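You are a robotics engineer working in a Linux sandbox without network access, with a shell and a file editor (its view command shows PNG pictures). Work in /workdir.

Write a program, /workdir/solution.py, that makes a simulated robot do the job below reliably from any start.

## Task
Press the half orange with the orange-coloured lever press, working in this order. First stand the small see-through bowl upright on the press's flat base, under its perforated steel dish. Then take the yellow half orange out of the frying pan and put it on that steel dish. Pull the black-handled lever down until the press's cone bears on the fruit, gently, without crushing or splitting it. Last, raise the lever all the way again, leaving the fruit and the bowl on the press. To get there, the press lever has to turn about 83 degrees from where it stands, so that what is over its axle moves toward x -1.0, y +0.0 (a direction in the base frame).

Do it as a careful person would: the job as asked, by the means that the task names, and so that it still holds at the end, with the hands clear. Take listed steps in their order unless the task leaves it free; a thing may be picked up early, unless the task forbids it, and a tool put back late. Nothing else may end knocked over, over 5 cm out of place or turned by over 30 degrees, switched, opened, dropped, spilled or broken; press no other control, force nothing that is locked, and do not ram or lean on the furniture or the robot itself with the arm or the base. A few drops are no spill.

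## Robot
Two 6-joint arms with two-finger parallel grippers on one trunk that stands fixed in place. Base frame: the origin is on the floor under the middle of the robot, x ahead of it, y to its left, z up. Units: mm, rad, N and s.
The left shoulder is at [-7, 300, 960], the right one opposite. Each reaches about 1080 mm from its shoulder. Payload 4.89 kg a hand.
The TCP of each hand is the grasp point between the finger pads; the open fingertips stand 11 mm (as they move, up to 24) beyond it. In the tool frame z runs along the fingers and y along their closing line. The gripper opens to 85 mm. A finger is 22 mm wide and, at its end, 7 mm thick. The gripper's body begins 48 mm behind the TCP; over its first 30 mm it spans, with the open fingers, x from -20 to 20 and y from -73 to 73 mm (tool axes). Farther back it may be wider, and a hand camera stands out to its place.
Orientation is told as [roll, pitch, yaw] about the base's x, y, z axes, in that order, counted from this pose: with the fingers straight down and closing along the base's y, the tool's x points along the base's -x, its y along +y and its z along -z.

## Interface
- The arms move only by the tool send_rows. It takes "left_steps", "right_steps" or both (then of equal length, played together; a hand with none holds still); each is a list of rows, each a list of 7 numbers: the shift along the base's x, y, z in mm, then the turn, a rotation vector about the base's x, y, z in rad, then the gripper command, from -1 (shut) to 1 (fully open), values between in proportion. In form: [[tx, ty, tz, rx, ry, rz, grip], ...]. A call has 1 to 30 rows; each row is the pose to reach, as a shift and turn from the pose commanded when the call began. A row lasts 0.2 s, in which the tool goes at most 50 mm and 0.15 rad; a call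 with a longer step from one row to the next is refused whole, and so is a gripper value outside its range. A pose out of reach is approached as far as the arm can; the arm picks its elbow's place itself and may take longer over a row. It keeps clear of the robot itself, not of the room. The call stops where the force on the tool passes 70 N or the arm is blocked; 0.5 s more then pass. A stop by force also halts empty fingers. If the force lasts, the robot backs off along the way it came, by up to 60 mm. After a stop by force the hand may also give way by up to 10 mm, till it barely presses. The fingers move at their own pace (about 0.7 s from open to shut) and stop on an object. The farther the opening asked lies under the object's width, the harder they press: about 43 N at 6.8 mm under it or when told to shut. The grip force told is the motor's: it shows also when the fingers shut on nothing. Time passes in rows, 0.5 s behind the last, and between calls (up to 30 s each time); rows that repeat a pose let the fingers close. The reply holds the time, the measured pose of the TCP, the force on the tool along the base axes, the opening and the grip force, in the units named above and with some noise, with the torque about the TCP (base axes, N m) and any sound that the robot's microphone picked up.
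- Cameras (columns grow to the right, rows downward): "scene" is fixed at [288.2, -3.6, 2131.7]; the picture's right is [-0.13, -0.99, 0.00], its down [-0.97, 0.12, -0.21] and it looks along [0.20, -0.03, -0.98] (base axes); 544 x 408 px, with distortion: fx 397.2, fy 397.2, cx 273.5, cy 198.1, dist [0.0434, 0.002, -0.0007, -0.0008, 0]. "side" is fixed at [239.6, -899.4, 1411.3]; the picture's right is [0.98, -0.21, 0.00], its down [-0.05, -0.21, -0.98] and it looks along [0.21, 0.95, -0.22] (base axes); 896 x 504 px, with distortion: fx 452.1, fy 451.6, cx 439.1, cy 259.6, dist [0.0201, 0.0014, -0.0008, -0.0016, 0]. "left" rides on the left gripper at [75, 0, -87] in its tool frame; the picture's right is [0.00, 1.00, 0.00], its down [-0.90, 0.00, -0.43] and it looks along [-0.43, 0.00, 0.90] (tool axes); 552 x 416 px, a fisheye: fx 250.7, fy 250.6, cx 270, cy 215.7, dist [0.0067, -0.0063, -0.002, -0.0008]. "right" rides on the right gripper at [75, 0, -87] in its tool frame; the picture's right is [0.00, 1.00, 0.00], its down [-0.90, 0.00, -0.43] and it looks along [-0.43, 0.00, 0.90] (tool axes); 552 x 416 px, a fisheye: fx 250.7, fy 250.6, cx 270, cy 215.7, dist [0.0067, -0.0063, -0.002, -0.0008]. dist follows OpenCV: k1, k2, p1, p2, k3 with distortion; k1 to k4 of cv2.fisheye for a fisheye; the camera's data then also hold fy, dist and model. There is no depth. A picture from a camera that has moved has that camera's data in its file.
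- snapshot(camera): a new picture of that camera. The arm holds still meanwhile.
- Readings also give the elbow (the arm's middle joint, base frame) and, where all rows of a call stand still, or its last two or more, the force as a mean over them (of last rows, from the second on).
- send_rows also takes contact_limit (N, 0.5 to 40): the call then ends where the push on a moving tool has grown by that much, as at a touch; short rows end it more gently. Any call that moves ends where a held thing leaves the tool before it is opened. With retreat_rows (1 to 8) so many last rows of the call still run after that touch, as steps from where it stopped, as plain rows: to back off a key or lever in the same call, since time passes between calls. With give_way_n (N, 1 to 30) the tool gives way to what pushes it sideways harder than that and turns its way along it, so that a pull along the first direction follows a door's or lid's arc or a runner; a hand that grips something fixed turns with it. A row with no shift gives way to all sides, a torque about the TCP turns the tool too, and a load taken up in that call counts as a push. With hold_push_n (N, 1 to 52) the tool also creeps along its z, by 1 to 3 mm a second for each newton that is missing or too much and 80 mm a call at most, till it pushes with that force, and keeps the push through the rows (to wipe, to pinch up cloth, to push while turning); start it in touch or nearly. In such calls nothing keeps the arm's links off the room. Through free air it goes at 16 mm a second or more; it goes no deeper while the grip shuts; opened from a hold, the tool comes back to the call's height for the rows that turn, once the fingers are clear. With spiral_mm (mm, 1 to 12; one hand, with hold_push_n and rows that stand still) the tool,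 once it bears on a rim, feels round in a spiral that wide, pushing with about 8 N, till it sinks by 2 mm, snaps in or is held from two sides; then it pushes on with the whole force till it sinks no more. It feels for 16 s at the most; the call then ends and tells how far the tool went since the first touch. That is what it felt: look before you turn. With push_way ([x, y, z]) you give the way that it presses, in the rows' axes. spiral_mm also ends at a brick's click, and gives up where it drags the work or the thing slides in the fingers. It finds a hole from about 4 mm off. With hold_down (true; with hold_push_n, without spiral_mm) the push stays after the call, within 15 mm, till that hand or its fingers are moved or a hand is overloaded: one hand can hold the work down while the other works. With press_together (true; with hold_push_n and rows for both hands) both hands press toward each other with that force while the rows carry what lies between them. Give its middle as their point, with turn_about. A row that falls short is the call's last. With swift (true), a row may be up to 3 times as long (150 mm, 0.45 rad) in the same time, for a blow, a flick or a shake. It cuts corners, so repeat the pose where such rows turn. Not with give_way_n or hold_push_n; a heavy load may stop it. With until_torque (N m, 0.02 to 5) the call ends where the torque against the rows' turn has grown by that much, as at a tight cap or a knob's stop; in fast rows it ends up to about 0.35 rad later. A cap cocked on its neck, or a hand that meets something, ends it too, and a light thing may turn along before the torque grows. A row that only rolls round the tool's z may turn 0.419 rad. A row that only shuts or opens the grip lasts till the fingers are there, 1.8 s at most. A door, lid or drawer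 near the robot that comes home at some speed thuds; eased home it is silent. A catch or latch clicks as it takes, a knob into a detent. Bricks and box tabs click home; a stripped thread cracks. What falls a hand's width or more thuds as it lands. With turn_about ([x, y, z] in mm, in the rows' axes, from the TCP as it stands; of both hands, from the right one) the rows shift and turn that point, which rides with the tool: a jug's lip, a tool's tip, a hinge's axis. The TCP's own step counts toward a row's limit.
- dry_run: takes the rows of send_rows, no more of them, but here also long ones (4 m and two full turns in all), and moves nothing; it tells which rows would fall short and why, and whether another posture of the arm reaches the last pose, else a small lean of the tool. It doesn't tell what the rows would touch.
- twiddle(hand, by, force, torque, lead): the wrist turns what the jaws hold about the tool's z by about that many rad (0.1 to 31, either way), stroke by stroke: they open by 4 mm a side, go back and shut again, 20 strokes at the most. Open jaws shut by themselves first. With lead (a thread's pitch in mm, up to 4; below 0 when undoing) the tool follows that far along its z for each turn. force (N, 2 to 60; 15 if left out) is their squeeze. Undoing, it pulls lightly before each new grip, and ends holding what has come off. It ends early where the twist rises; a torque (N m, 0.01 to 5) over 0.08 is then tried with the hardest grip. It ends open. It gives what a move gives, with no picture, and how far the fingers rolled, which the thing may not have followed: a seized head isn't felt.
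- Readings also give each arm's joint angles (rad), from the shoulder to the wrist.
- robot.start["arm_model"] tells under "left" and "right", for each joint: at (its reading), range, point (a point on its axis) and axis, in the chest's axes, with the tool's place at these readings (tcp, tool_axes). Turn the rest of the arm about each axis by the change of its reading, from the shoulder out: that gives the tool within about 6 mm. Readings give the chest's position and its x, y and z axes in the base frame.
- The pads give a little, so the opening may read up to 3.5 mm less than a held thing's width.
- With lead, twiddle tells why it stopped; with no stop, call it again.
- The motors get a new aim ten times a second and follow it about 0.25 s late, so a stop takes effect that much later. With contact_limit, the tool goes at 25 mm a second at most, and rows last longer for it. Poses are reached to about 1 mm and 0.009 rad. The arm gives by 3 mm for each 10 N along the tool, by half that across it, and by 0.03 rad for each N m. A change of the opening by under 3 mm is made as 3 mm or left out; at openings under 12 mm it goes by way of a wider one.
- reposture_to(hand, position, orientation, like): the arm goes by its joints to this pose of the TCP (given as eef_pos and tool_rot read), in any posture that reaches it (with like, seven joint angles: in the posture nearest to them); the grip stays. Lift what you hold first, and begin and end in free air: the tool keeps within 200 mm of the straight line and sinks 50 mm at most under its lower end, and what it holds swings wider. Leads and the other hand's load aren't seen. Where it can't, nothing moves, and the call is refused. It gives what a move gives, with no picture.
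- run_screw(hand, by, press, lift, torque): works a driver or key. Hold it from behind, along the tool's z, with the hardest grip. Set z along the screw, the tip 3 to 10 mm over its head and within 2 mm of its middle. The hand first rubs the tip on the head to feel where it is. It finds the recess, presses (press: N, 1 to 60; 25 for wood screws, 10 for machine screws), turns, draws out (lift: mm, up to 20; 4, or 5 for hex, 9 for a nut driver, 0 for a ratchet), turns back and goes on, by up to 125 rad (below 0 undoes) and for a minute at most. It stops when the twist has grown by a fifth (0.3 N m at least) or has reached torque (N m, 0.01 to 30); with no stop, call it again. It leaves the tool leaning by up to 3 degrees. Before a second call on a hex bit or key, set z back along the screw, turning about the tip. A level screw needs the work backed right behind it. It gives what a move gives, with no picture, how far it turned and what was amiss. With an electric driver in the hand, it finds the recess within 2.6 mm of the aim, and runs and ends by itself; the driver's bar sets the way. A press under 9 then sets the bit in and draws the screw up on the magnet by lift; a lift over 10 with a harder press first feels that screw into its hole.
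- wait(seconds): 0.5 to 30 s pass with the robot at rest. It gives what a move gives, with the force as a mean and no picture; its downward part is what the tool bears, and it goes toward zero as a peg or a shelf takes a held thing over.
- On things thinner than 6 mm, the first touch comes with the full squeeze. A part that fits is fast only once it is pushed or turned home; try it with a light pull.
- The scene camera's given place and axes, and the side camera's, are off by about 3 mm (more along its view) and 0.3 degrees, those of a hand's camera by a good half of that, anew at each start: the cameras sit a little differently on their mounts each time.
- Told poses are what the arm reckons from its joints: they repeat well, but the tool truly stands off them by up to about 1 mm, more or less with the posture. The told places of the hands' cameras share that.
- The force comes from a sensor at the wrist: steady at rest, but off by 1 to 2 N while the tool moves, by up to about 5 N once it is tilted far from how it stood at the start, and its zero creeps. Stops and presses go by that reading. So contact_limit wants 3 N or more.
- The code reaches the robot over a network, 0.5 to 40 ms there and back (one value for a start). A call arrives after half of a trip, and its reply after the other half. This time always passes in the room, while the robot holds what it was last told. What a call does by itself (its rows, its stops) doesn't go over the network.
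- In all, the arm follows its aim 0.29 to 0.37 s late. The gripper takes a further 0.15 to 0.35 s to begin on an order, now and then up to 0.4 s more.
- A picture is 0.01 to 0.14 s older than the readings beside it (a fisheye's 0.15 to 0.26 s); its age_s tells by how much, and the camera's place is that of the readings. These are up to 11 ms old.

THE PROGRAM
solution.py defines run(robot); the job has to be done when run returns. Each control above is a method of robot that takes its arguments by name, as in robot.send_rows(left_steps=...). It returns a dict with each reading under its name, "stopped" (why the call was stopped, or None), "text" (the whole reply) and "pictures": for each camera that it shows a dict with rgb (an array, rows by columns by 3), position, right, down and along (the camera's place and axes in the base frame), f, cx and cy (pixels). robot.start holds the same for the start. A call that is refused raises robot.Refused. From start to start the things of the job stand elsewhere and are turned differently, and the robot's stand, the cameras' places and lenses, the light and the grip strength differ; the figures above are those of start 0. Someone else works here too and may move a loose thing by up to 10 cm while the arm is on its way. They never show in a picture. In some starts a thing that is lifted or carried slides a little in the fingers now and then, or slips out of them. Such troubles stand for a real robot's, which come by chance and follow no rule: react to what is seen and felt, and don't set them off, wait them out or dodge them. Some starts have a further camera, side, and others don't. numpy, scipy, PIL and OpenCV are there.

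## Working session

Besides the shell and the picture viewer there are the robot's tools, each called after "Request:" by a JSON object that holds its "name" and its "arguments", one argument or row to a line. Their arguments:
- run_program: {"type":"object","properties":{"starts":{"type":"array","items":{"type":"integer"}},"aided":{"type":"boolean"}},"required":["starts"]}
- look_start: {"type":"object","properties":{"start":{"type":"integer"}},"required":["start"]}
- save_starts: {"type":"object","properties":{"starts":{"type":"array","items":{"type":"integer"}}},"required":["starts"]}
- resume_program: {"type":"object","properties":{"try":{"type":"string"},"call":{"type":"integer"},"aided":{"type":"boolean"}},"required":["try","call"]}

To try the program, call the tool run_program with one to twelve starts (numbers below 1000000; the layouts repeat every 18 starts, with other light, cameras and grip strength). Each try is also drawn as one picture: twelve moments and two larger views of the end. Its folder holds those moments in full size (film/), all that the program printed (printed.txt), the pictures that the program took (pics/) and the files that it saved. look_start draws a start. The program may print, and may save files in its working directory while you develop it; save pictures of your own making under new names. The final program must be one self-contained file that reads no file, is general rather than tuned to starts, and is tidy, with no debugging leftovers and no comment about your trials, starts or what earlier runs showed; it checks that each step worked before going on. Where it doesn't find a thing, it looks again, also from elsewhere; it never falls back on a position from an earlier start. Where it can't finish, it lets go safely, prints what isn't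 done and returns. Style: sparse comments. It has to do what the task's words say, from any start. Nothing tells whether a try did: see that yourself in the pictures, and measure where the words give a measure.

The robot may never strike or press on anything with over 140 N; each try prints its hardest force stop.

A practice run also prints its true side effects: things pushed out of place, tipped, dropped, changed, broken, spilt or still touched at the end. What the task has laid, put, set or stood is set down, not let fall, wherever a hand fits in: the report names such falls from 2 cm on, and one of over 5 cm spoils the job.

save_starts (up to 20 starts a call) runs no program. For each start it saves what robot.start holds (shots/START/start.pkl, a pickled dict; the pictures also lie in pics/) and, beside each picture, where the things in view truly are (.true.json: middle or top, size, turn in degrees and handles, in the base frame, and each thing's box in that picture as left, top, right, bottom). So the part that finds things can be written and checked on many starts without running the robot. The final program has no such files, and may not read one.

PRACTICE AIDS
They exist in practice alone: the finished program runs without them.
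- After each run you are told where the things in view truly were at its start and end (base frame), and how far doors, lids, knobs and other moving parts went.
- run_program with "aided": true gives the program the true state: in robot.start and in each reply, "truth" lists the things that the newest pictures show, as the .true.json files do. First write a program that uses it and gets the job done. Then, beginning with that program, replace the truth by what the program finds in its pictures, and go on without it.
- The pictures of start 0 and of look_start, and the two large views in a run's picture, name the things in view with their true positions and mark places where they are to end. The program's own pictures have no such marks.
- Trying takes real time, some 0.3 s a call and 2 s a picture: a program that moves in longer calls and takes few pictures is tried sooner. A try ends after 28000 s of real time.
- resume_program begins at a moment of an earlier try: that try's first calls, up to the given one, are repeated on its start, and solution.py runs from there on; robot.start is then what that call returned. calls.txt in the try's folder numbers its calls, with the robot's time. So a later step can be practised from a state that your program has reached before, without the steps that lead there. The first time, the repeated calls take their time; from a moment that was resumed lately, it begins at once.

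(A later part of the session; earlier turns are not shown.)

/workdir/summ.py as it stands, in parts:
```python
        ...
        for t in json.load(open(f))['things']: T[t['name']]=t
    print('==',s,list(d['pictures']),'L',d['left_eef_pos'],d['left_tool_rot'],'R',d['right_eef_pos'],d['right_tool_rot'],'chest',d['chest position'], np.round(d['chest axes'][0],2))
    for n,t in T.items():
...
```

View /workdir/v/scene0.jpg

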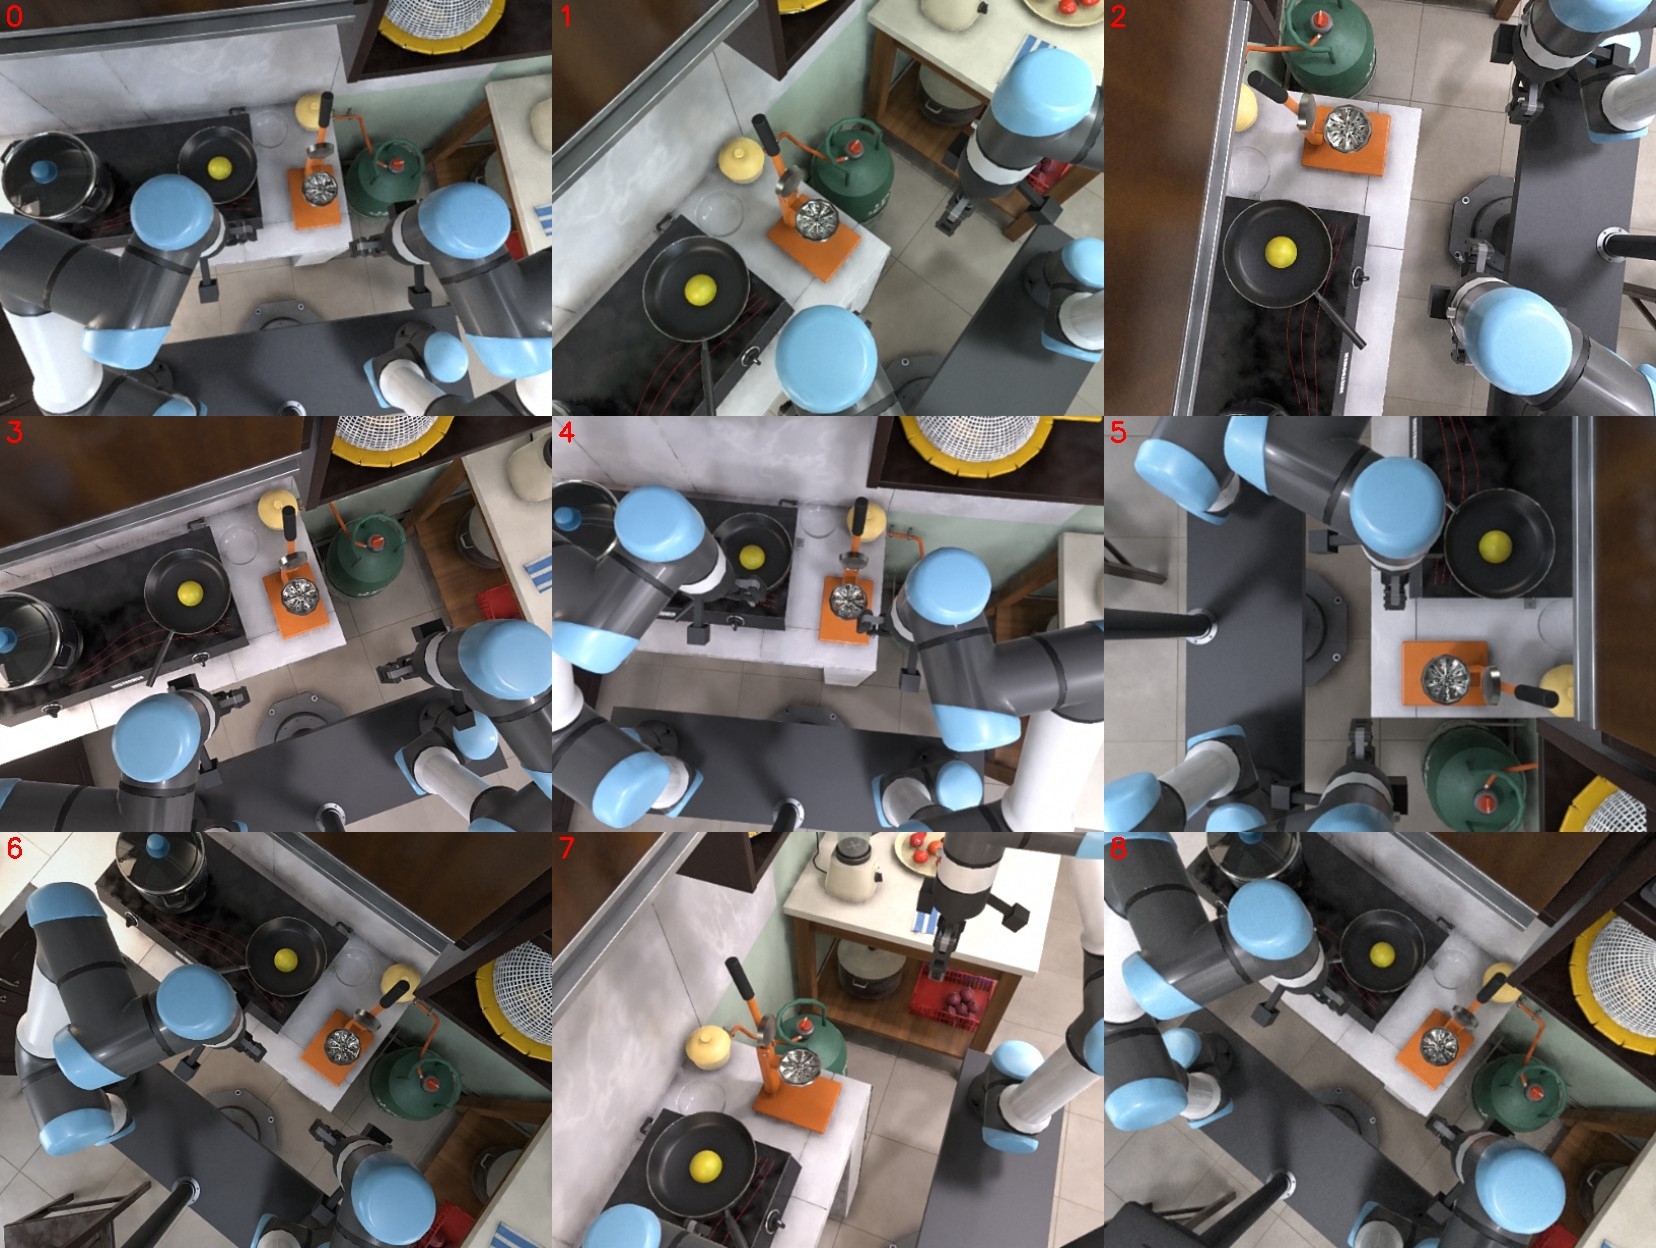

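View /workdir/v/scene9.jpg

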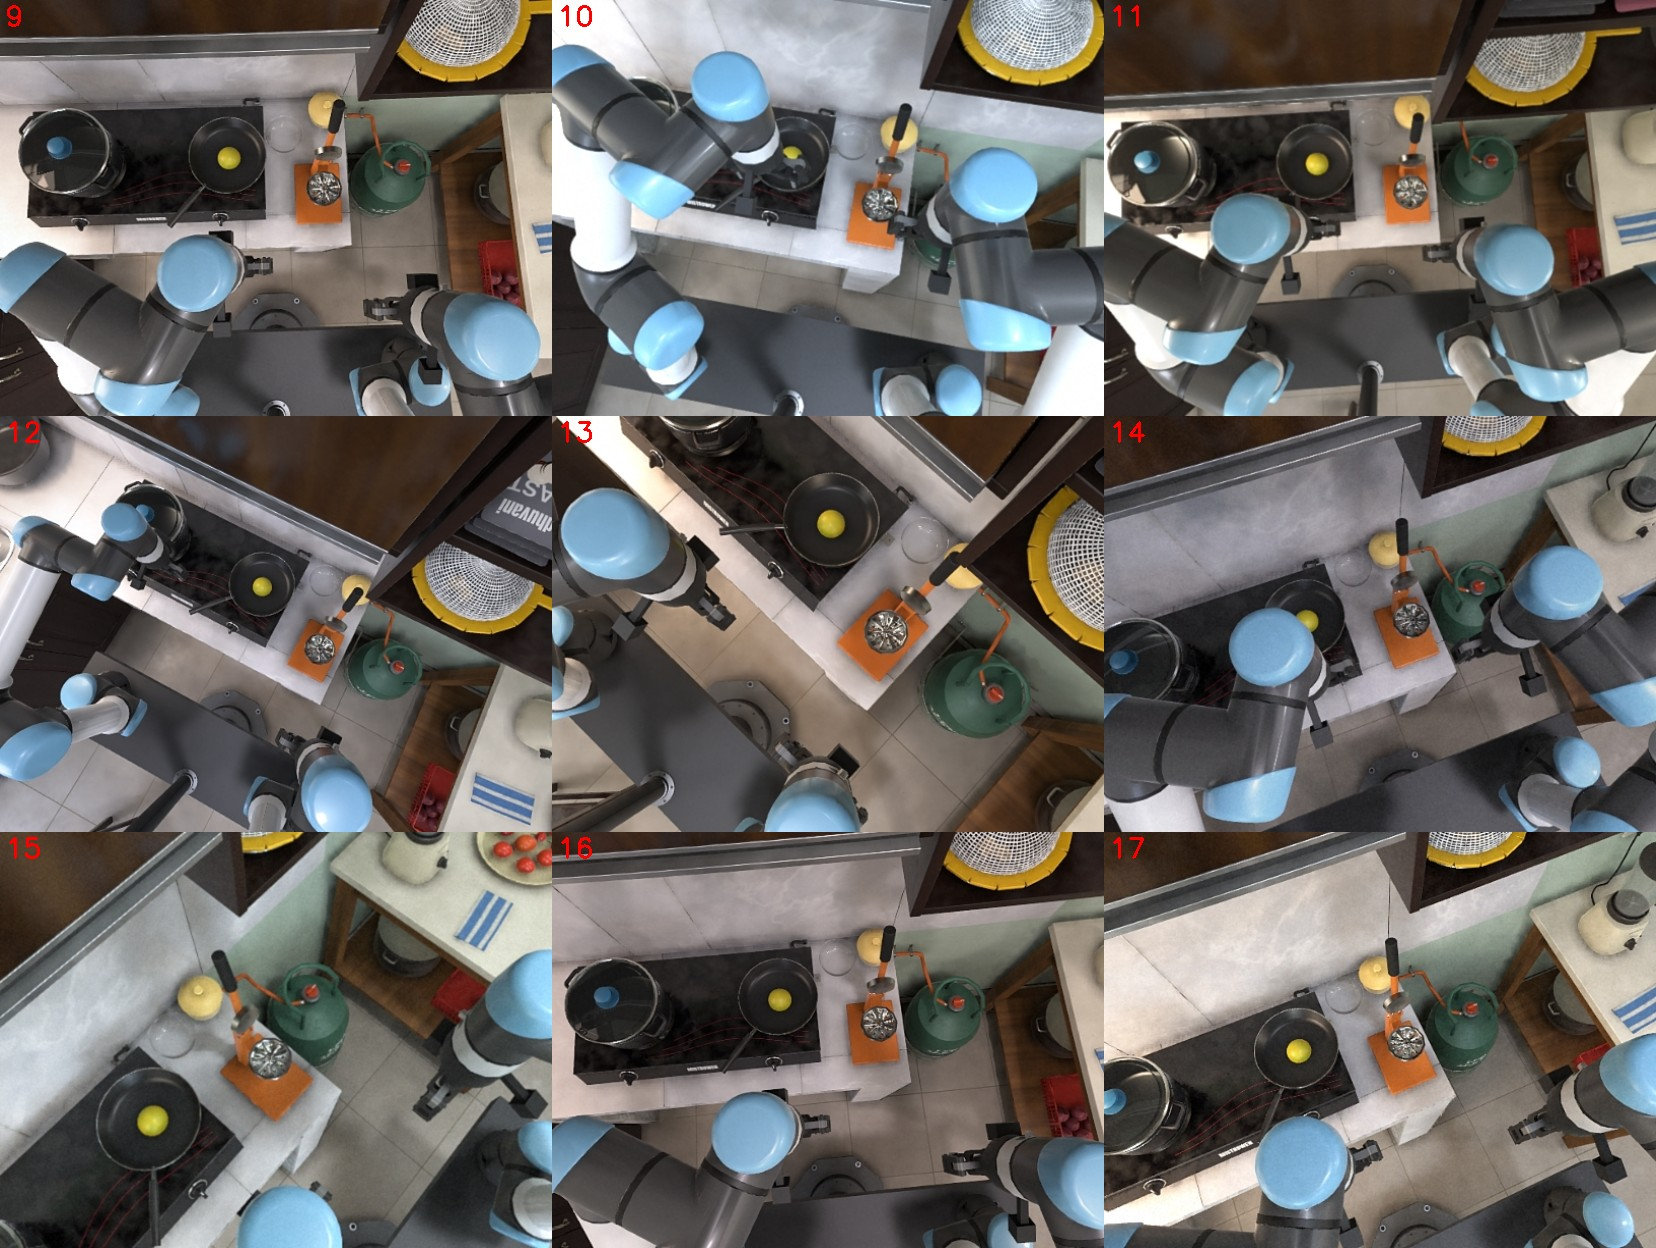

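View /workdir/v/side0.jpg

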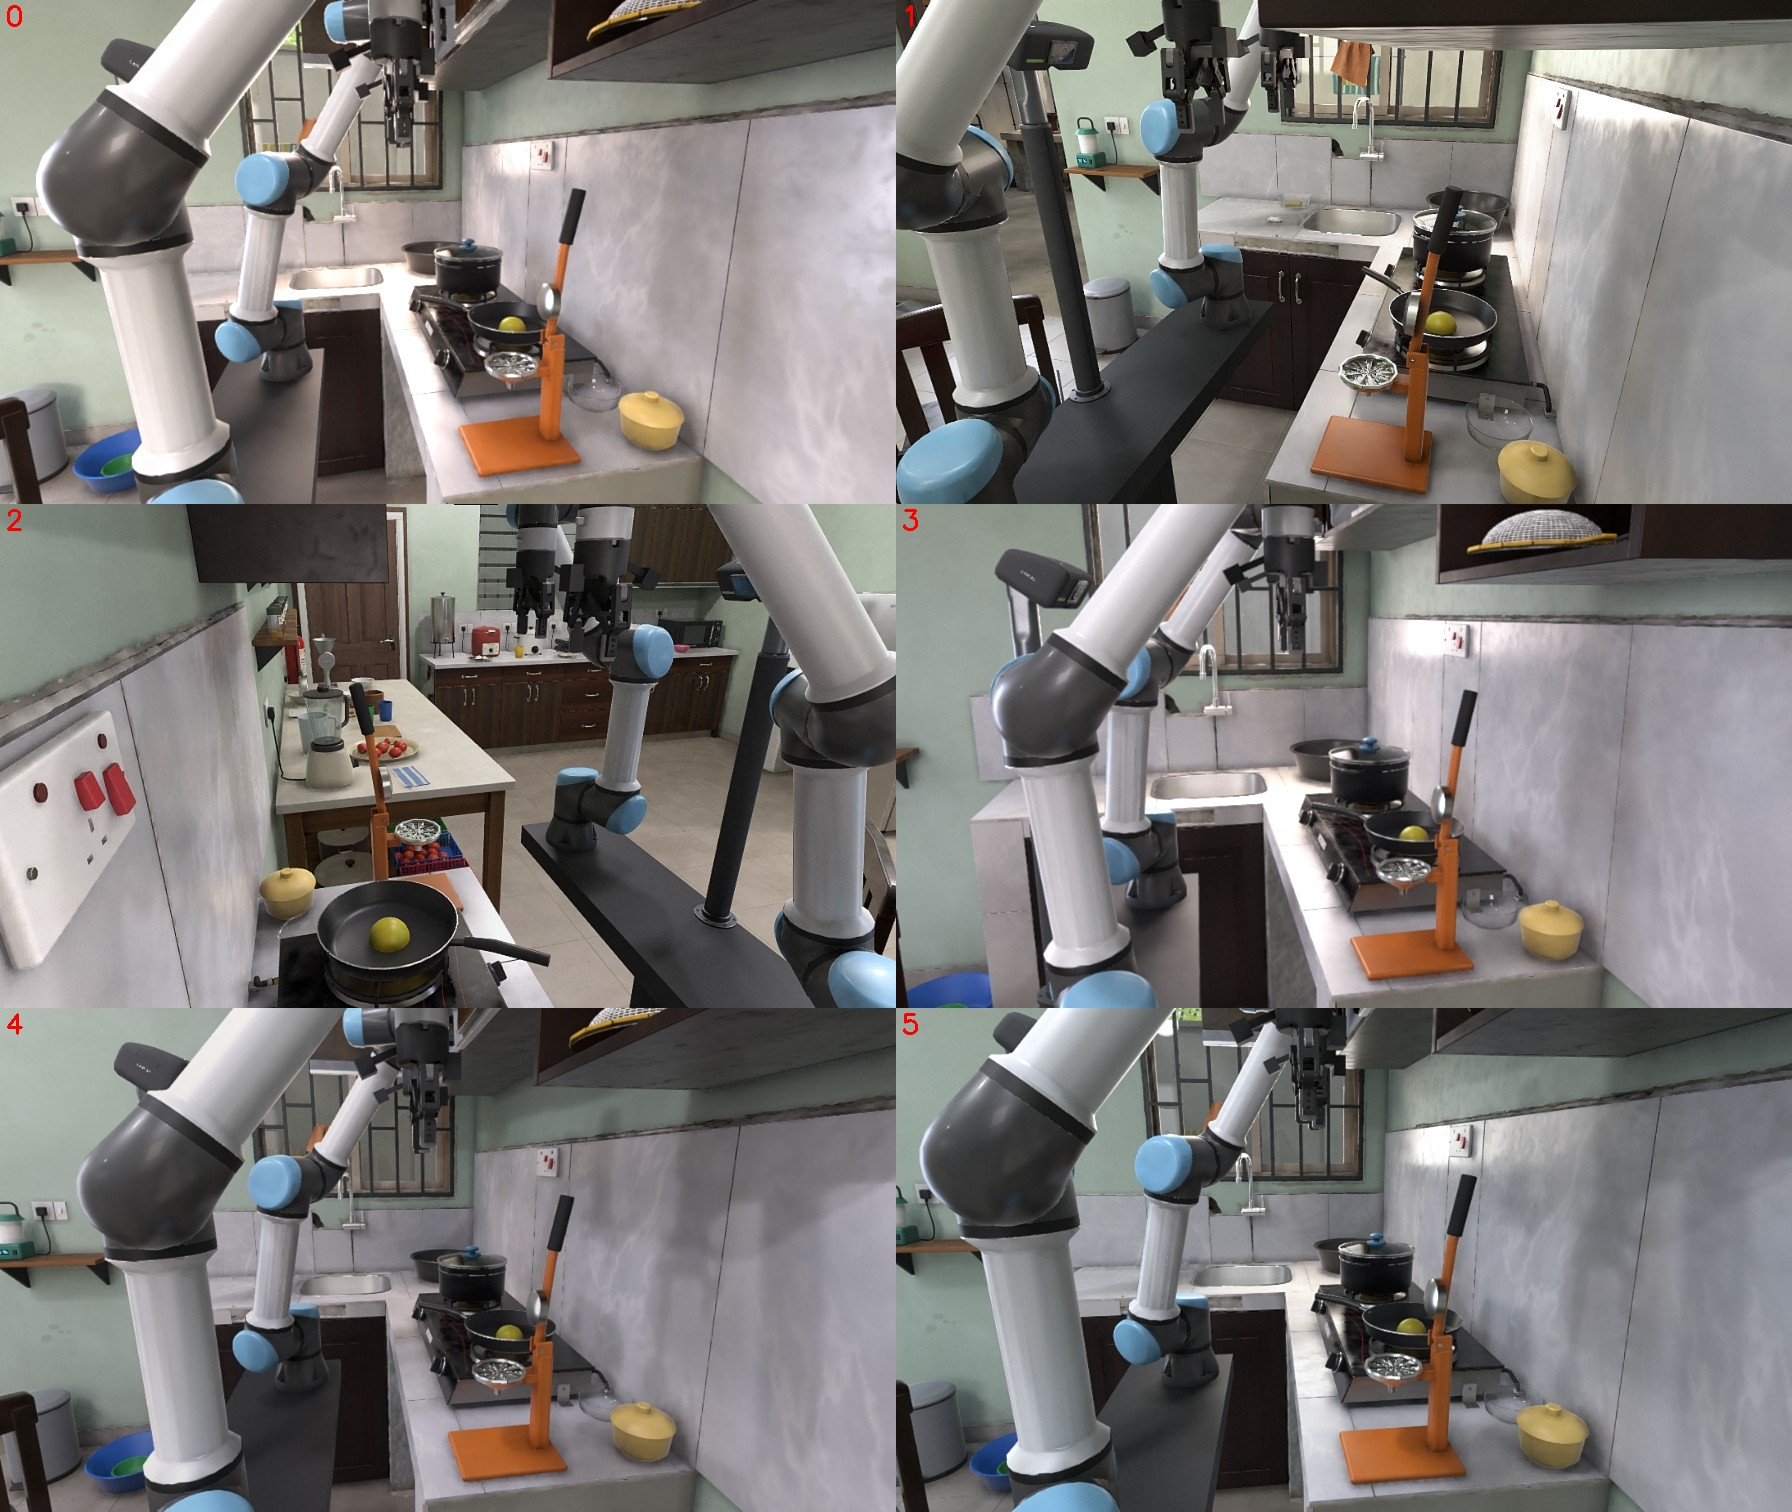

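View /workdir/v/right0.jpg

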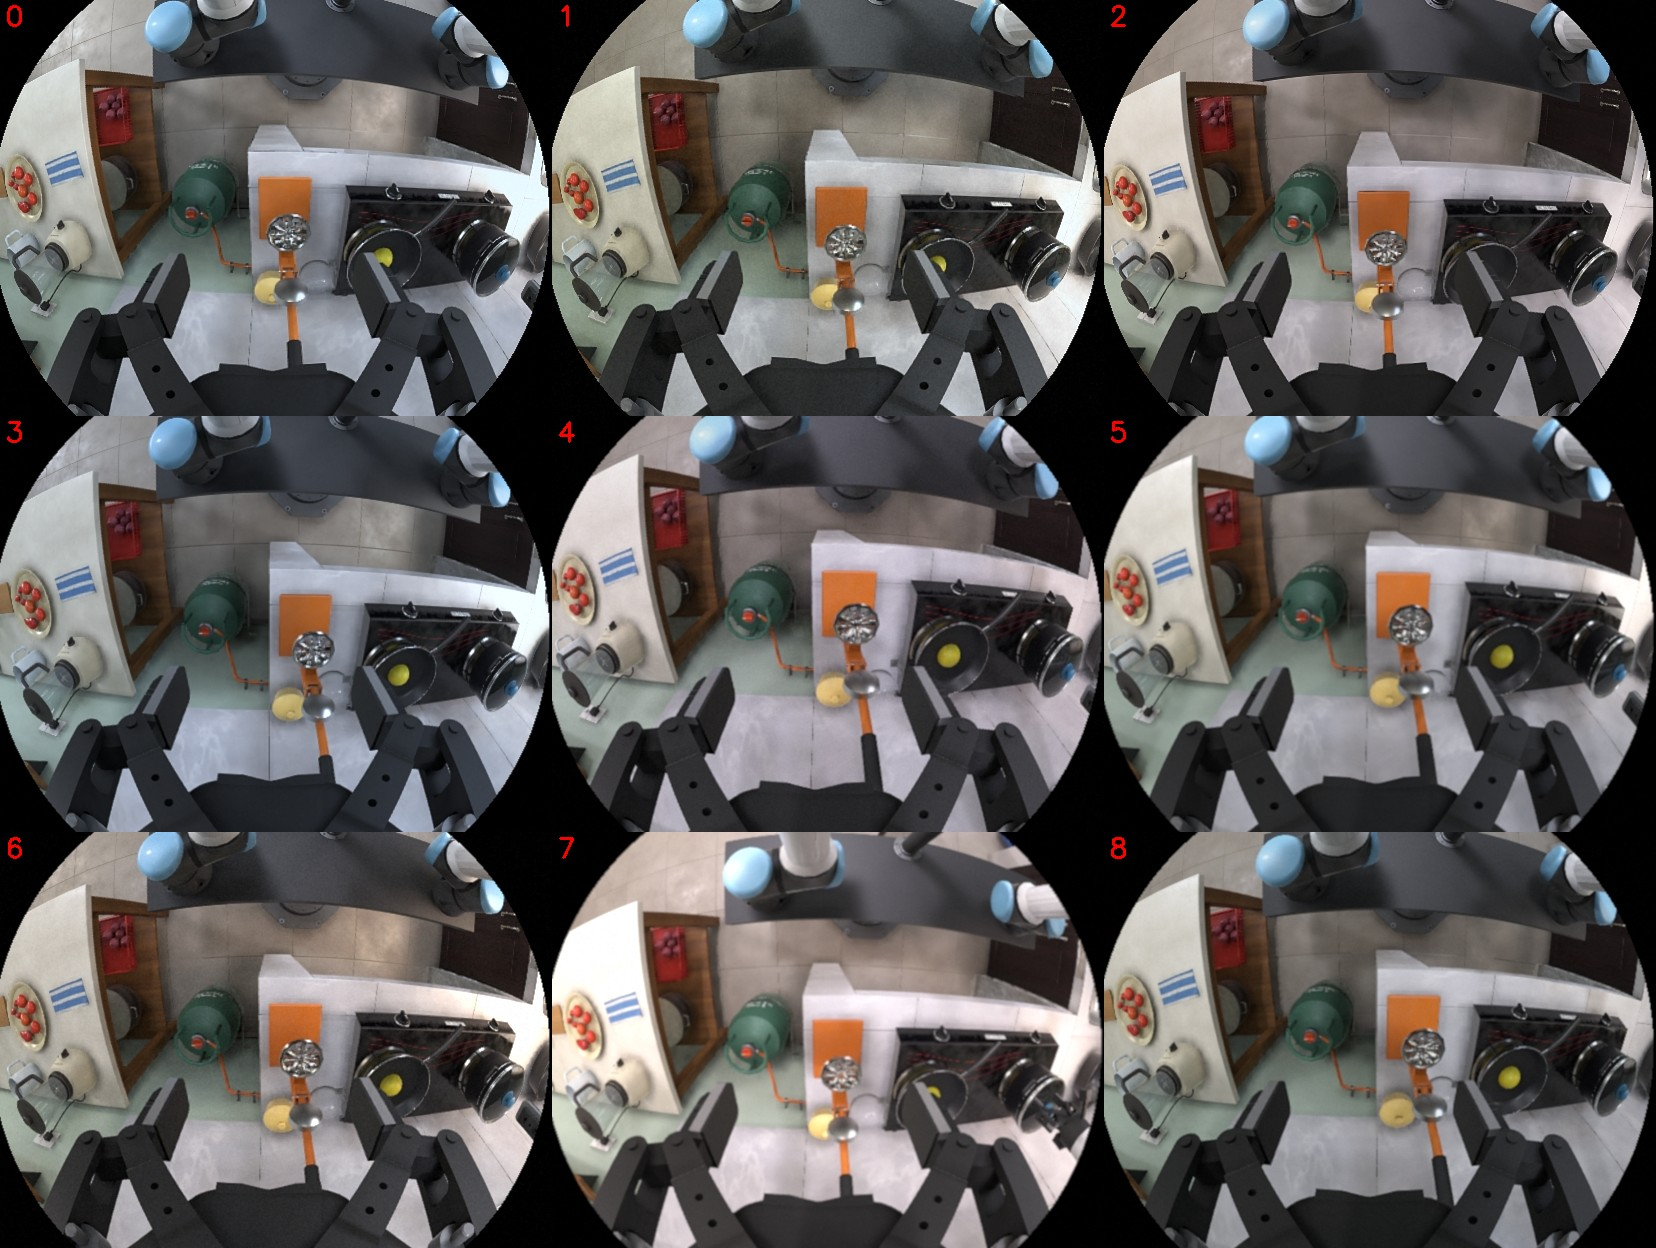

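```bash
cd /workdir; mkdir -p dev; cat > dev/base.py <<'E'
import numpy as np, cv2, pickle
from scipy.spatial.transform import Rotation as Rot
R0=np.diag([-1.,1,-1])
def unit(v):
    v=np.asarray(v,float); return v/np.linalg.norm(v)
def rv(v): return Rot.from_rotvec(np.asarray(v,float)).as_matrix()
def tool_R(rpy): return Rot.from_euler('xyz',rpy).as_matrix()@R0
def frame(z,x):
    z=unit(z); x=np.asarray(x,float); x=unit(x-z*(x@z)); return np.column_stack([x,np.cross(z,x),z])
class Cam:
    def __init__(s,p):
        s.rgb=p.get('rgb'); s.pos=np.array(p['position'],float)
        M=np.array([p['right'],p['down'],p['along']],float); u,_,vt=np.linalg.svd(M); s.M=u@vt
        s.fx=p['f']; s.fy=p.get('fy',p['f']); s.cx=p['cx']; s.cy=p['cy']
        s.k=np.zeros(5); d=np.ravel(p.get('dist',[])); s.k[:len(d)]=d; s.fish=p.get('model')=='fisheye'
    def project(s,P):
        Q=(np.asarray(P,float)-s.pos)@s.M.T; x,y,z=Q[...,0],Q[...,1],Q[...,2]; k=s.k
        if s.fish:
            r=np.hypot(x,y)+1e-9; t=np.arctan2(r,z); t2=t*t
            g=t*(1+t2*(k[0]+t2*(k[1]+t2*(k[2]+t2*k[3]))))/r; u,v=x*g,y*g
        else:
            z=np.maximum(z,1e-3); x=x/z; y=y/z; r2=x*x+y*y; g=1+r2*(k[0]+r2*(k[1]+r2*k[4]))
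            u=x*g+2*k[2]*x*y+k[3]*(r2+2*x*x); v=y*g+k[2]*(r2+2*y*y)+2*k[3]*x*y
        return np.stack([u*s.fx+s.cx,v*s.fy+s.cy],-1)
    def ray(s,uv):
        uv=np.asarray(uv,float); u=(uv[...,0]-s.cx)/s.fx; v=(uv[...,1]-s.cy)/s.fy; k=s.k
        if s.fish:
            rd=np.hypot(u,v)+1e-9; t=rd.copy()
            for _ in range(12):
                t2=t*t; t=rd/(1+t2*(k[0]+t2*(k[1]+t2*(k[2]+t2*k[3]))))
            d=np.stack([u/rd*np.sin(t),v/rd*np.sin(t),np.cos(t)],-1)
        else:
            x,y=u,v
            for _ in range(12):
                r2=x*x+y*y; g=1+r2*(k[0]+r2*(k[1]+r2*k[4]))
                x,y=(u-2*k[2]*x*y-k[3]*(r2+2*x*x))/g,(v-k[2]*(r2+2*y*y)-2*k[3]*x*y)/g
            d=np.stack([x,y,np.ones_like(x)],-1); d/=np.linalg.norm(d,axis=-1,keepdims=True)
        return d@s.M
    def on_plane(s,uv,val,ax=2):
        d=s.ray(uv); return s.pos+d*((val-s.pos[ax])/d[...,ax])[...,None]
def load(path):
    import json
    p=json.load(open(path[:-4]+'.json')); p['rgb']=cv2.imread(path)[...,::-1].copy(); return Cam(p)
def ortho(cam,ax,val,r0,r1,step=1.0):
    """view on plane coord[ax]=val; r0 -> columns, r1 -> rows"""
    o=[i for i in range(3) if i!=ax]
    a=np.arange(r0[0],r0[1],step*np.sign(r0[1]-r0[0])); b=np.arange(r1[0],r1[1],step*np.sign(r1[1]-r1[0]))
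    A,B=np.meshgrid(a,b); P=np.zeros(A.shape+(3,)); P[...,ax]=val; P[...,o[0]]=A; P[...,o[1]]=B
    uv=cam.project(P).astype(np.float32)
    return cv2.remap(cam.rgb,uv[...,0],uv[...,1],cv2.INTER_CUBIC),a,b
def grid(im,a,b,g=50):
    im=np.ascontiguousarray(im[...,::-1]).copy(); ov=im.copy()
    for v in range(int(np.ceil(a.min()/g))*g,int(a.max())+1,g):
        i=int(np.argmin(abs(a-v))); cv2.line(ov,(i,0),(i,im.shape[0]),(0,255,0),1); cv2.putText(im,str(v),(i+2,12),0,0.4,(0,0,255),1);cv2.putText(ov,str(v),(i+2,12),0,0.4,(0,0,255),1)
    for v in range(int(np.ceil(b.min()/g))*g,int(b.max())+1,g):
        i=int(np.argmin(abs(b-v))); cv2.line(ov,(0,i),(im.shape[1],i),(0,255,0),1); cv2.putText(im,str(v),(2,i-2),0,0.4,(0,0,255),1);cv2.putText(ov,str(v),(2,i-2),0,0.4,(0,0,255),1)
    return cv2.addWeighted(im,0.7,ov,0.3,0)
class Bot:
    def __init__(s,robot):
        s.robot=robot; s.last=robot.start
        s.grip={h:robot.start[h+'_width']/42.5-1 for h in('left','right')}
        s.grip={h:float(np.clip(g,-1,1)) for h,g in s.grip.items()}
    def pose(s,h): return np.array(s.last[h+'_eef_pos'],float),tool_R(s.last[h+'_tool_rot'])
    def go(s,h,p=None,R=None,w=None,step=40,turn=0.13,hold=0,**kw):
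        p0,Ra=s.pose(h); p=p0 if p is None else np.asarray(p,float); R=Ra if R is None else R
        if w is not None: s.grip[h]=float(np.clip(w/42.5-1,-1,1))
        d=p-p0; r=Rot.from_matrix(R@Ra.T).as_rotvec()
        n=max(1,int(np.ceil(max(np.linalg.norm(d)/step,np.linalg.norm(r)/turn))))
        ts=[(i+1)/n for i in range(n)]+[1]*hold; t0=0
        while ts:
            c,ts=ts[:30],ts[30:]
            rows=[[*map(float,d*(t-t0)),*map(float,r*(t-t0)),s.grip[h]] for t in c]; t0=c[-1]
            s.last=s.robot.send_rows(**{h+'_steps':rows},**kw)
            if s.last['stopped']: print('STOP',h,s.last['stopped']); break
        return s.last
    def snap(s,c):
        r=s.robot.snapshot(camera=c); return Cam(r['pictures'][c])
E
cat > dev/kin.py <<'E'
from base import *
class Arm:
    def __init__(s,start,h):
        m=start['arm_model'][h]; s.c=np.array(start['chest position']); s.idx=[0,1,3,4,5,6]
        s.at=np.array(m['at'])[s.idx]; s.pt=np.array(m['point'])[s.idx]; s.ax=np.array(m['axis'])[s.idx]; s.rng=np.array(m['range'])[s.idx]
        s.tcp=np.array(m['tcp']); s.T=np.array(m['tool_axes']).T; s.h=h
    def fk(s,q):
        R=np.eye(3); t=np.zeros(3); P=[];A=[]
        for i in range(6):
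            P.append(R@s.pt[i]+t+s.c); A.append(R@s.ax[i])
            Ri=rv(unit(s.ax[i])*(q[i]-s.at[i])); t=t+R@(s.pt[i]-Ri@s.pt[i]); R=R@Ri
        return R@s.tcp+t+s.c,R@s.T,np.array(P),np.array(A)
    def ik(s,p,R,q,it=30):
        q=q.copy()
        for _ in range(it):
            t,T,P,A=s.fk(q); e=np.r_[(p-t)/300,Rot.from_matrix(R@T.T).as_rotvec()]
            if np.linalg.norm(e)<1e-4: break
            J=np.vstack([np.cross(A,t-P).T/300,A.T])
            dq=J.T@np.linalg.solve(J@J.T+1e-4*np.eye(6),e); dq*=min(1,0.3/np.abs(dq).max())
            q=np.clip(q+dq,s.rng[:,0],s.rng[:,1])
        return q,np.linalg.norm(e)
E
cat > mk.sh <<'E'
#!/bin/bash
cat dev/base.py dev/$1.py > solution.py
E
chmod +x mk.sh
cd dev; python3 -c "
from base import *
import pickle
c=load('../shots/0/pics/000_side.png')
im,a,b=ortho(c,1,-160,(400,900),(1600,820),0.8); A=grid(im,a,b)
c=load('../shots/1/pics/000_side.png')
im,a,b=ortho(c,1,-110,(450,950),(1600,820),0.8); B=grid(im,a-50,b)
cv2.imwrite('../v/a.png',np.hstack([A,B]))
c=load('../shots/2/pics/000_scene.png'); print(c.pos)
"
```

```text
[ 491.8   26.5 2150.2]
```

View /workdir/v/a.png

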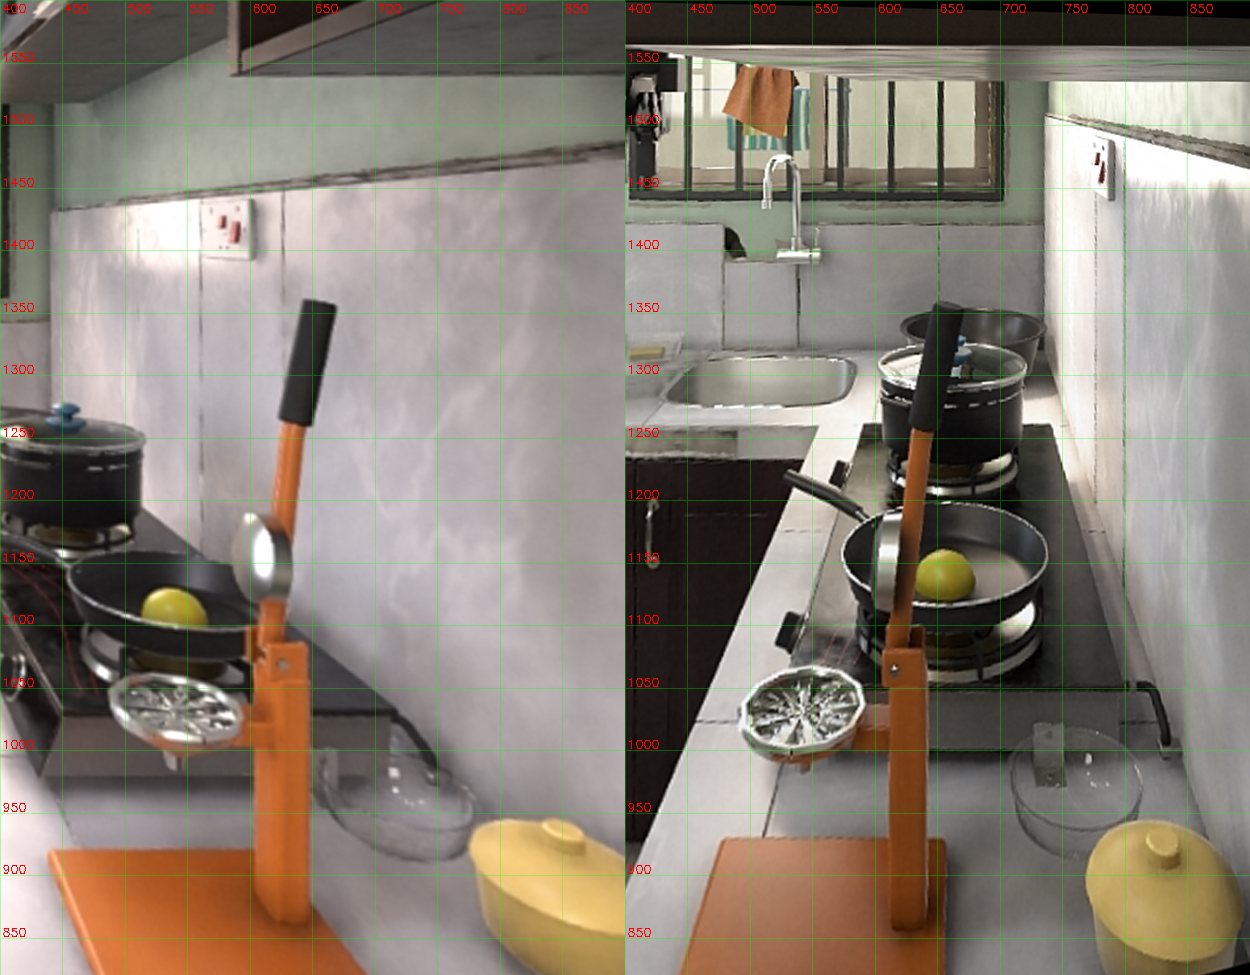

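```bash
cd /workdir; cat > dev/ex1.py <<'E'
def run(robot):
    b=Bot(robot)
    T={t['name']:t for t in robot.start['truth']} if isinstance(robot.start['truth'],list) else robot.start['truth']
    D=np.array(T['press dish']['top'])*[1,1,0]
    r=b.go('right',D+[-180,-200,1250]); print(r['text']); print([k for k in r], list(r['pictures']))
    b.go('right',D+[-100,-230,1150],frame([0,1,0],[-1,0,0]))
    b.go('right',D+[-30,-150,980]); b.snap('right')
    b.go('right',D+[40,-150,1100],frame([0,1,0],[0,0,1])); b.snap('right'); print(b.last['text'])
    b.go('right',D+[108,-120,1316]); b.snap('right'); print(b.last['text'])
    b.go('right',D+[0,-220,1100]);
    b.go('left',D+[-100,150,1200]); b.snap('left')
    b.go('left',D+[110,275,1130]); b.snap('left')
    b.go('left',D+[160,130,1130]); b.snap('left')
    b.go('left',D+[220,110,1110]); b.snap('left');b.snap('scene')
    b.go('left',D+[160,130,1130])
    b.go('left',D+[-100,130,1180])
    b.go('right',D+[-60,-230,1260]);
    b.go('left',D+[-100,-20,1150]); b.snap('left'); b.snap('right'); b.snap('side')
    b.go('left',None,frame([0,0,-1],[0,1,0]),w=10,hold=4); b.snap('right'); b.snap('side')
    b.go('left',None,None,w=30,hold=4); b.snap('right'); b.snap('side')
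    print(b.last['text'])
E
./mk.sh ex1
```

```text
(no output)
```

Request:
{"name": "run_program", "arguments": {
  "starts": [0],
  "aided": true
}}

```text
start 0: the program ran to its end; ended at 34 s after 31 calls; force stops 0; side effects: none; picture: runs/002_start0/film.png
truly, at the start (base frame, mm): clear bowl middle [787.0, -49.0, 883.0], turned 98.0 degrees; press foot top [535.0, -160.0, 874.0], turned -90.0 degrees; orange half middle [650.0, 115.0, 1005.0], turned 0.0 degrees; press dish top [540.0, -160.0, 1032.0], turned -90.0 degrees; press lever middle [627.0, -160.0, 1221.0], turned to 95.0 degrees (shut 0.0, open 95.0); ginger root middle [663.0, -289.0, 1574.0], turned 60.0 degrees; steel plate middle [700.0, -300.0, 1570.0], turned 0.0 degrees; yellow-rimmed sieve middle [700.0, -334.0, 1610.0], turned -90.0 degrees
truly, at the end (base frame, mm): clear bowl middle [787.0, -49.0, 883.0], turned 98.0 degrees; press foot top [535.0, -160.0, 874.0], turned -90.0 degrees; orange half middle [650.0, 115.0, 1005.0], turned 0.0 degrees; press dish top [540.0, -160.0, 1032.0], turned -90.0 degrees; press lever middle [627.0, -160.0, 1221.0], turned to 95.0 degrees (shut 0.0, open 95.0); citrus press middle [555.0, -160.0, 976.0], turned -90.0 degrees; ginger root middle [663.0, -289.0, 1574.0], turned 60.0 degrees; steel plate middle [700.0, -300.0, 1570.0], turned 0.0 degrees; frying pan middle [592.0, 162.0, 1016.0], turned 141.0 degrees; yellow-rimmed sieve middle [700.0, -334.0, 1610.0], turned -90.0 degrees; right stove knob middle [475.0, 155.0, 911.0], turned to 0.0 degrees (shut 0.0, open 160.0); salt bowl lid middle [822.0, -195.0, 939.0], turned 0.0 degrees
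truly, parts that move: press lever turns from 0 (shut) to 95 (open) degrees: 95 at the start, 95 to 95 on the way, 95 at the end; right stove knob turns from 0 (shut) to 160 (open) degrees: 0 at the start, 0 to 0 on the way, 0 at the end
ow', "right joints allow a turn about the tool's z of", 'chest position', 'chest axes', 'truth', 'pictures'] []
clock: 10.7
left_eef_pos: [377.2, 88.6, 1447.5]
left_tool_rot: [0.002, 0.0, -0.002]
left_contact_force: [0.2, 0.3, -0.2]
left_wrist_torque: [-0.06, 0.02, 0.0]
left_width: 85.1
left_gripper_force: 0.1
left_joint angles: [0.511, 0.267, 0.0, 0.351, 0.616, 1.573, 0.51]
left_elbow: [154.0, 358.9, 1370.2]
right_eef_pos: [580.2, -310.0, 1099.5]
right_tool_rot: [0.728, 1.562, -0.838]
right_contact_force: [3.7, 0.6, 1.8]
right_wrist_torque: [-0.24, 0.17, 0.52]
right_width: 85.1
right_gripper_force: 0.0
right_joint angles: [-0.501, 0.382, 0.0, 1.59, 0.415, 0.504, 0.007]
right_elbow: [202.0, -490.0, 1353.9]
right joints allow a turn about the tool's z of: [2.967, -2.967]
chest position: [0.0, -0.1, 959.8]
chest axes: [[1.0, 0.0, 0.0], [0.0, 1.0, 0.0], [0.0, 0.0, 1.0]]
clock: 12.6
left_eef_pos: [377.2, 88.6, 1447.5]
left_tool_rot: [0.002, 0.0, -0.002]
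left_contact_force: [0.2, 0.3, -0.2]
left_wrist_torque: [-0.06, 0.01, 0.0]
left_width: 85.1
left_gripper_force: 0.1
left_joint angles: [0.511, 0.267, 0.0, 0.351, 0.616, 1.573, 0.51]
left_elbow: [154.0, 358.9, 1370.2]
right_eef_pos: [647.8, -279.7, 1316.0]
right_tool_rot: [0.655, 1.557, -0.913]
right_contact_force: [3.4, 0.5, 0.9]
right_wrist_torque: [-0.1, 0.15, 0.47]
right_width: 85.1
right_gripper_force: 0.0
right_joint angles: [-0.398, 0.478, 0.0, 0.883, -0.18, 0.401, 0.019]
right_elbow: [243.0, -488.9, 1337.1]
right joints allow a turn about the tool's z of: [2.967, -2.967]
chest position: [0.0, -0.1, 959.8]
chest axes: [[1.0, 0.0, 0.0], [0.0, 1.0, 0.0], [0.0, 0.0, 1.0]]
clock: 34.4
left_eef_pos: [439.9, -179.5, 1149.8]
left_tool_rot: [-0.005, -0.002, -1.567]
left_contact_force: [0.0, 0.5, -0.2]
left_mean force: [0.05, 0.41, -0.13]
left_wrist_torque: [-0.08, -0.01, 0.03]
left_width: 30.1
left_gripper_force: 0.0
left_joint angles: [0.815, 0.517, 0.0, 0.894, 1.408, 1.566, -0.752]
left_elbow: [199.0, 262.0, 1329.0]
right_eef_pos: [480.3, -390.3, 1260.0]
right_tool_rot: [0.932, 1.56, -0.636]
right_contact_force: [3.4, 1.0, 1.6]
right_mean force: [3.59, 0.86, 1.59]
right_wrist_torque: [-0.21, 0.16, 0.47]
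right_width: 85.1
right_gripper_force: 0.1
right_joint angles: [-0.756, 0.141, 0.0, 1.478, 0.058, 0.759, -0.002]
right_elbow: [108.0, -456.1, 1381.0]
left joints allow a turn about the tool's z of: [2.269, -3.665]
chest position: [0.0, -0.1, 959.8]
chest axes: [[1.0, 0.0, 0.0], [0.0, 1.0, 0.0], [0.0, 0.0, 1.0]]
```

```bash
cd /workdir; ls runs/002_start0 runs/002_start0/pics | head -70; head -c 1500 runs/002_start0/printed.txt; cat runs/002_start0/calls.txt | head -8
cat > sheet.py <<'E'
import cv2,sys,glob,numpy as np,os
# sheet.py out cols scale files...
out,c,sc=sys.argv[1],int(sys.argv[2]),float(sys.argv[3]); ims=[]
for f in sys.argv[4:]:
    im=cv2.imread(f); im=cv2.resize(im,(int(552*sc),int(416*sc)),interpolation=cv2.INTER_AREA if sc<1 else cv2.INTER_CUBIC)
    cv2.putText(im,f.split('/')[1][:14]+' '+os.path.basename(f)[:-4],(3,14),0,0.45,(0,255,255),1); ims.append(im)
while len(ims)%c: ims.append(ims[0]*0)
cv2.imwrite(out,np.vstack([np.hstack(ims[i:i+c]) for i in range(0,len(ims),c)]),[1,92])
E
python3 sheet.py v/a.jpg 3 1 $(ls runs/002_start0/pics/*_{right,left}.png | sort | grep -v 000_)
```

```text
runs/002_start0:
calls.txt
film
film.png
pics
printed.txt
solution.py

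runs/002_start0/pics:
000_left.json
000_left.png
000_right.json
000_right.png
000_scene.json
000_scene.png
000_side.json
000_side.png
005_right.json
005_right.png
008_right.json
008_right.png
010_right.json
010_right.png
014_left.json
014_left.png
016_left.json
016_left.png
018_left.json
018_left.png
020_left.json
020_left.png
021_scene.json
021_scene.png
027_left.json
027_left.png
028_right.json
028_right.png
029_side.json
029_side.png
031_right.json
031_right.png
032_side.json
032_side.png
035_right.json
035_right.png
036_side.json
036_side.png
clock: 2.1
left_eef_pos: [377.2, 88.5, 1447.5]
left_tool_rot: [0.002, 0.0, -0.002]
left_contact_force: [-0.1, -0.1, 0.2]
left_wrist_torque: [0.0, -0.03, 0.01]
left_width: 85.1
left_gripper_force: 0.0
left_joint angles: [0.511, 0.267, 0.0, 0.351, 0.616, 1.571, 0.51]
left_elbow: [154.0, 358.9, 1370.2]
right_eef_pos: [360.0, -360.1, 1250.4]
right_tool_rot: [0.004, 0.002, 0.0]
right_contact_force: [1.1, -0.1, -0.1]
right_wrist_torque: [0.01, 0.16, 0.0]
right_width: 85.1
right_gripper_force: 0.0
right_joint angles: [-0.258, -0.454, 0.0, 1.63, 1.173, 1.569, -0.258]
right_elbow: [-119.0, -366.1, 1341.8]
right joints allow a turn about the tool's z of: [3.316, -2.793]
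chest position: [0.0, -0.1, 959.8]
chest axes: [[1.0, 0.0, 0.0], [0.0, 1.0, 0.0], [0.0, 0.0, 1.0]]
['stopped', 'text', 'clock', 'left_eef_pos', 'left_tool_rot', 'left_contact_force', 'left_wrist_torque', 'left_width', 'left_gripper_force', 'left_joint angles', 'left_elbow', 'right_eef_pos', 'right_tool_rot', 'right_contact_force', 'right_wrist_torque', 'right_width', 'right_gripper_force', 'right_joint angles', 'right_elbow', "right joints allow a turn about the tool's z of", 'chest position', 'chest axes', 'truth', 'pictures'] []
clock: 10.7
left_eef_pos: [377.2, 88.6, 1447.5]
left_tool_rot: [0.002, 0.0, -0.002]
left_contact_force: [0.2, 0.3, -0.2]
left_wrist_torque: [-0.06, 0.02, 0.0]
left_width: 85.1
left_gripper_force: 0.1
left_joint angles: [0.511, 0.267, 0.0, 0.351, 0.616, 1.573, 0.51]
left_elbow: [154.0, 358.9, 11 2.1 s send_rows
2 5.5 s send_rows
3 7.4 s send_rows
4 7.4 s snapshot
5 10.7 s send_rows
6 10.7 s snapshot
7 12.6 s send_rows
8 12.6 s snapshot
```

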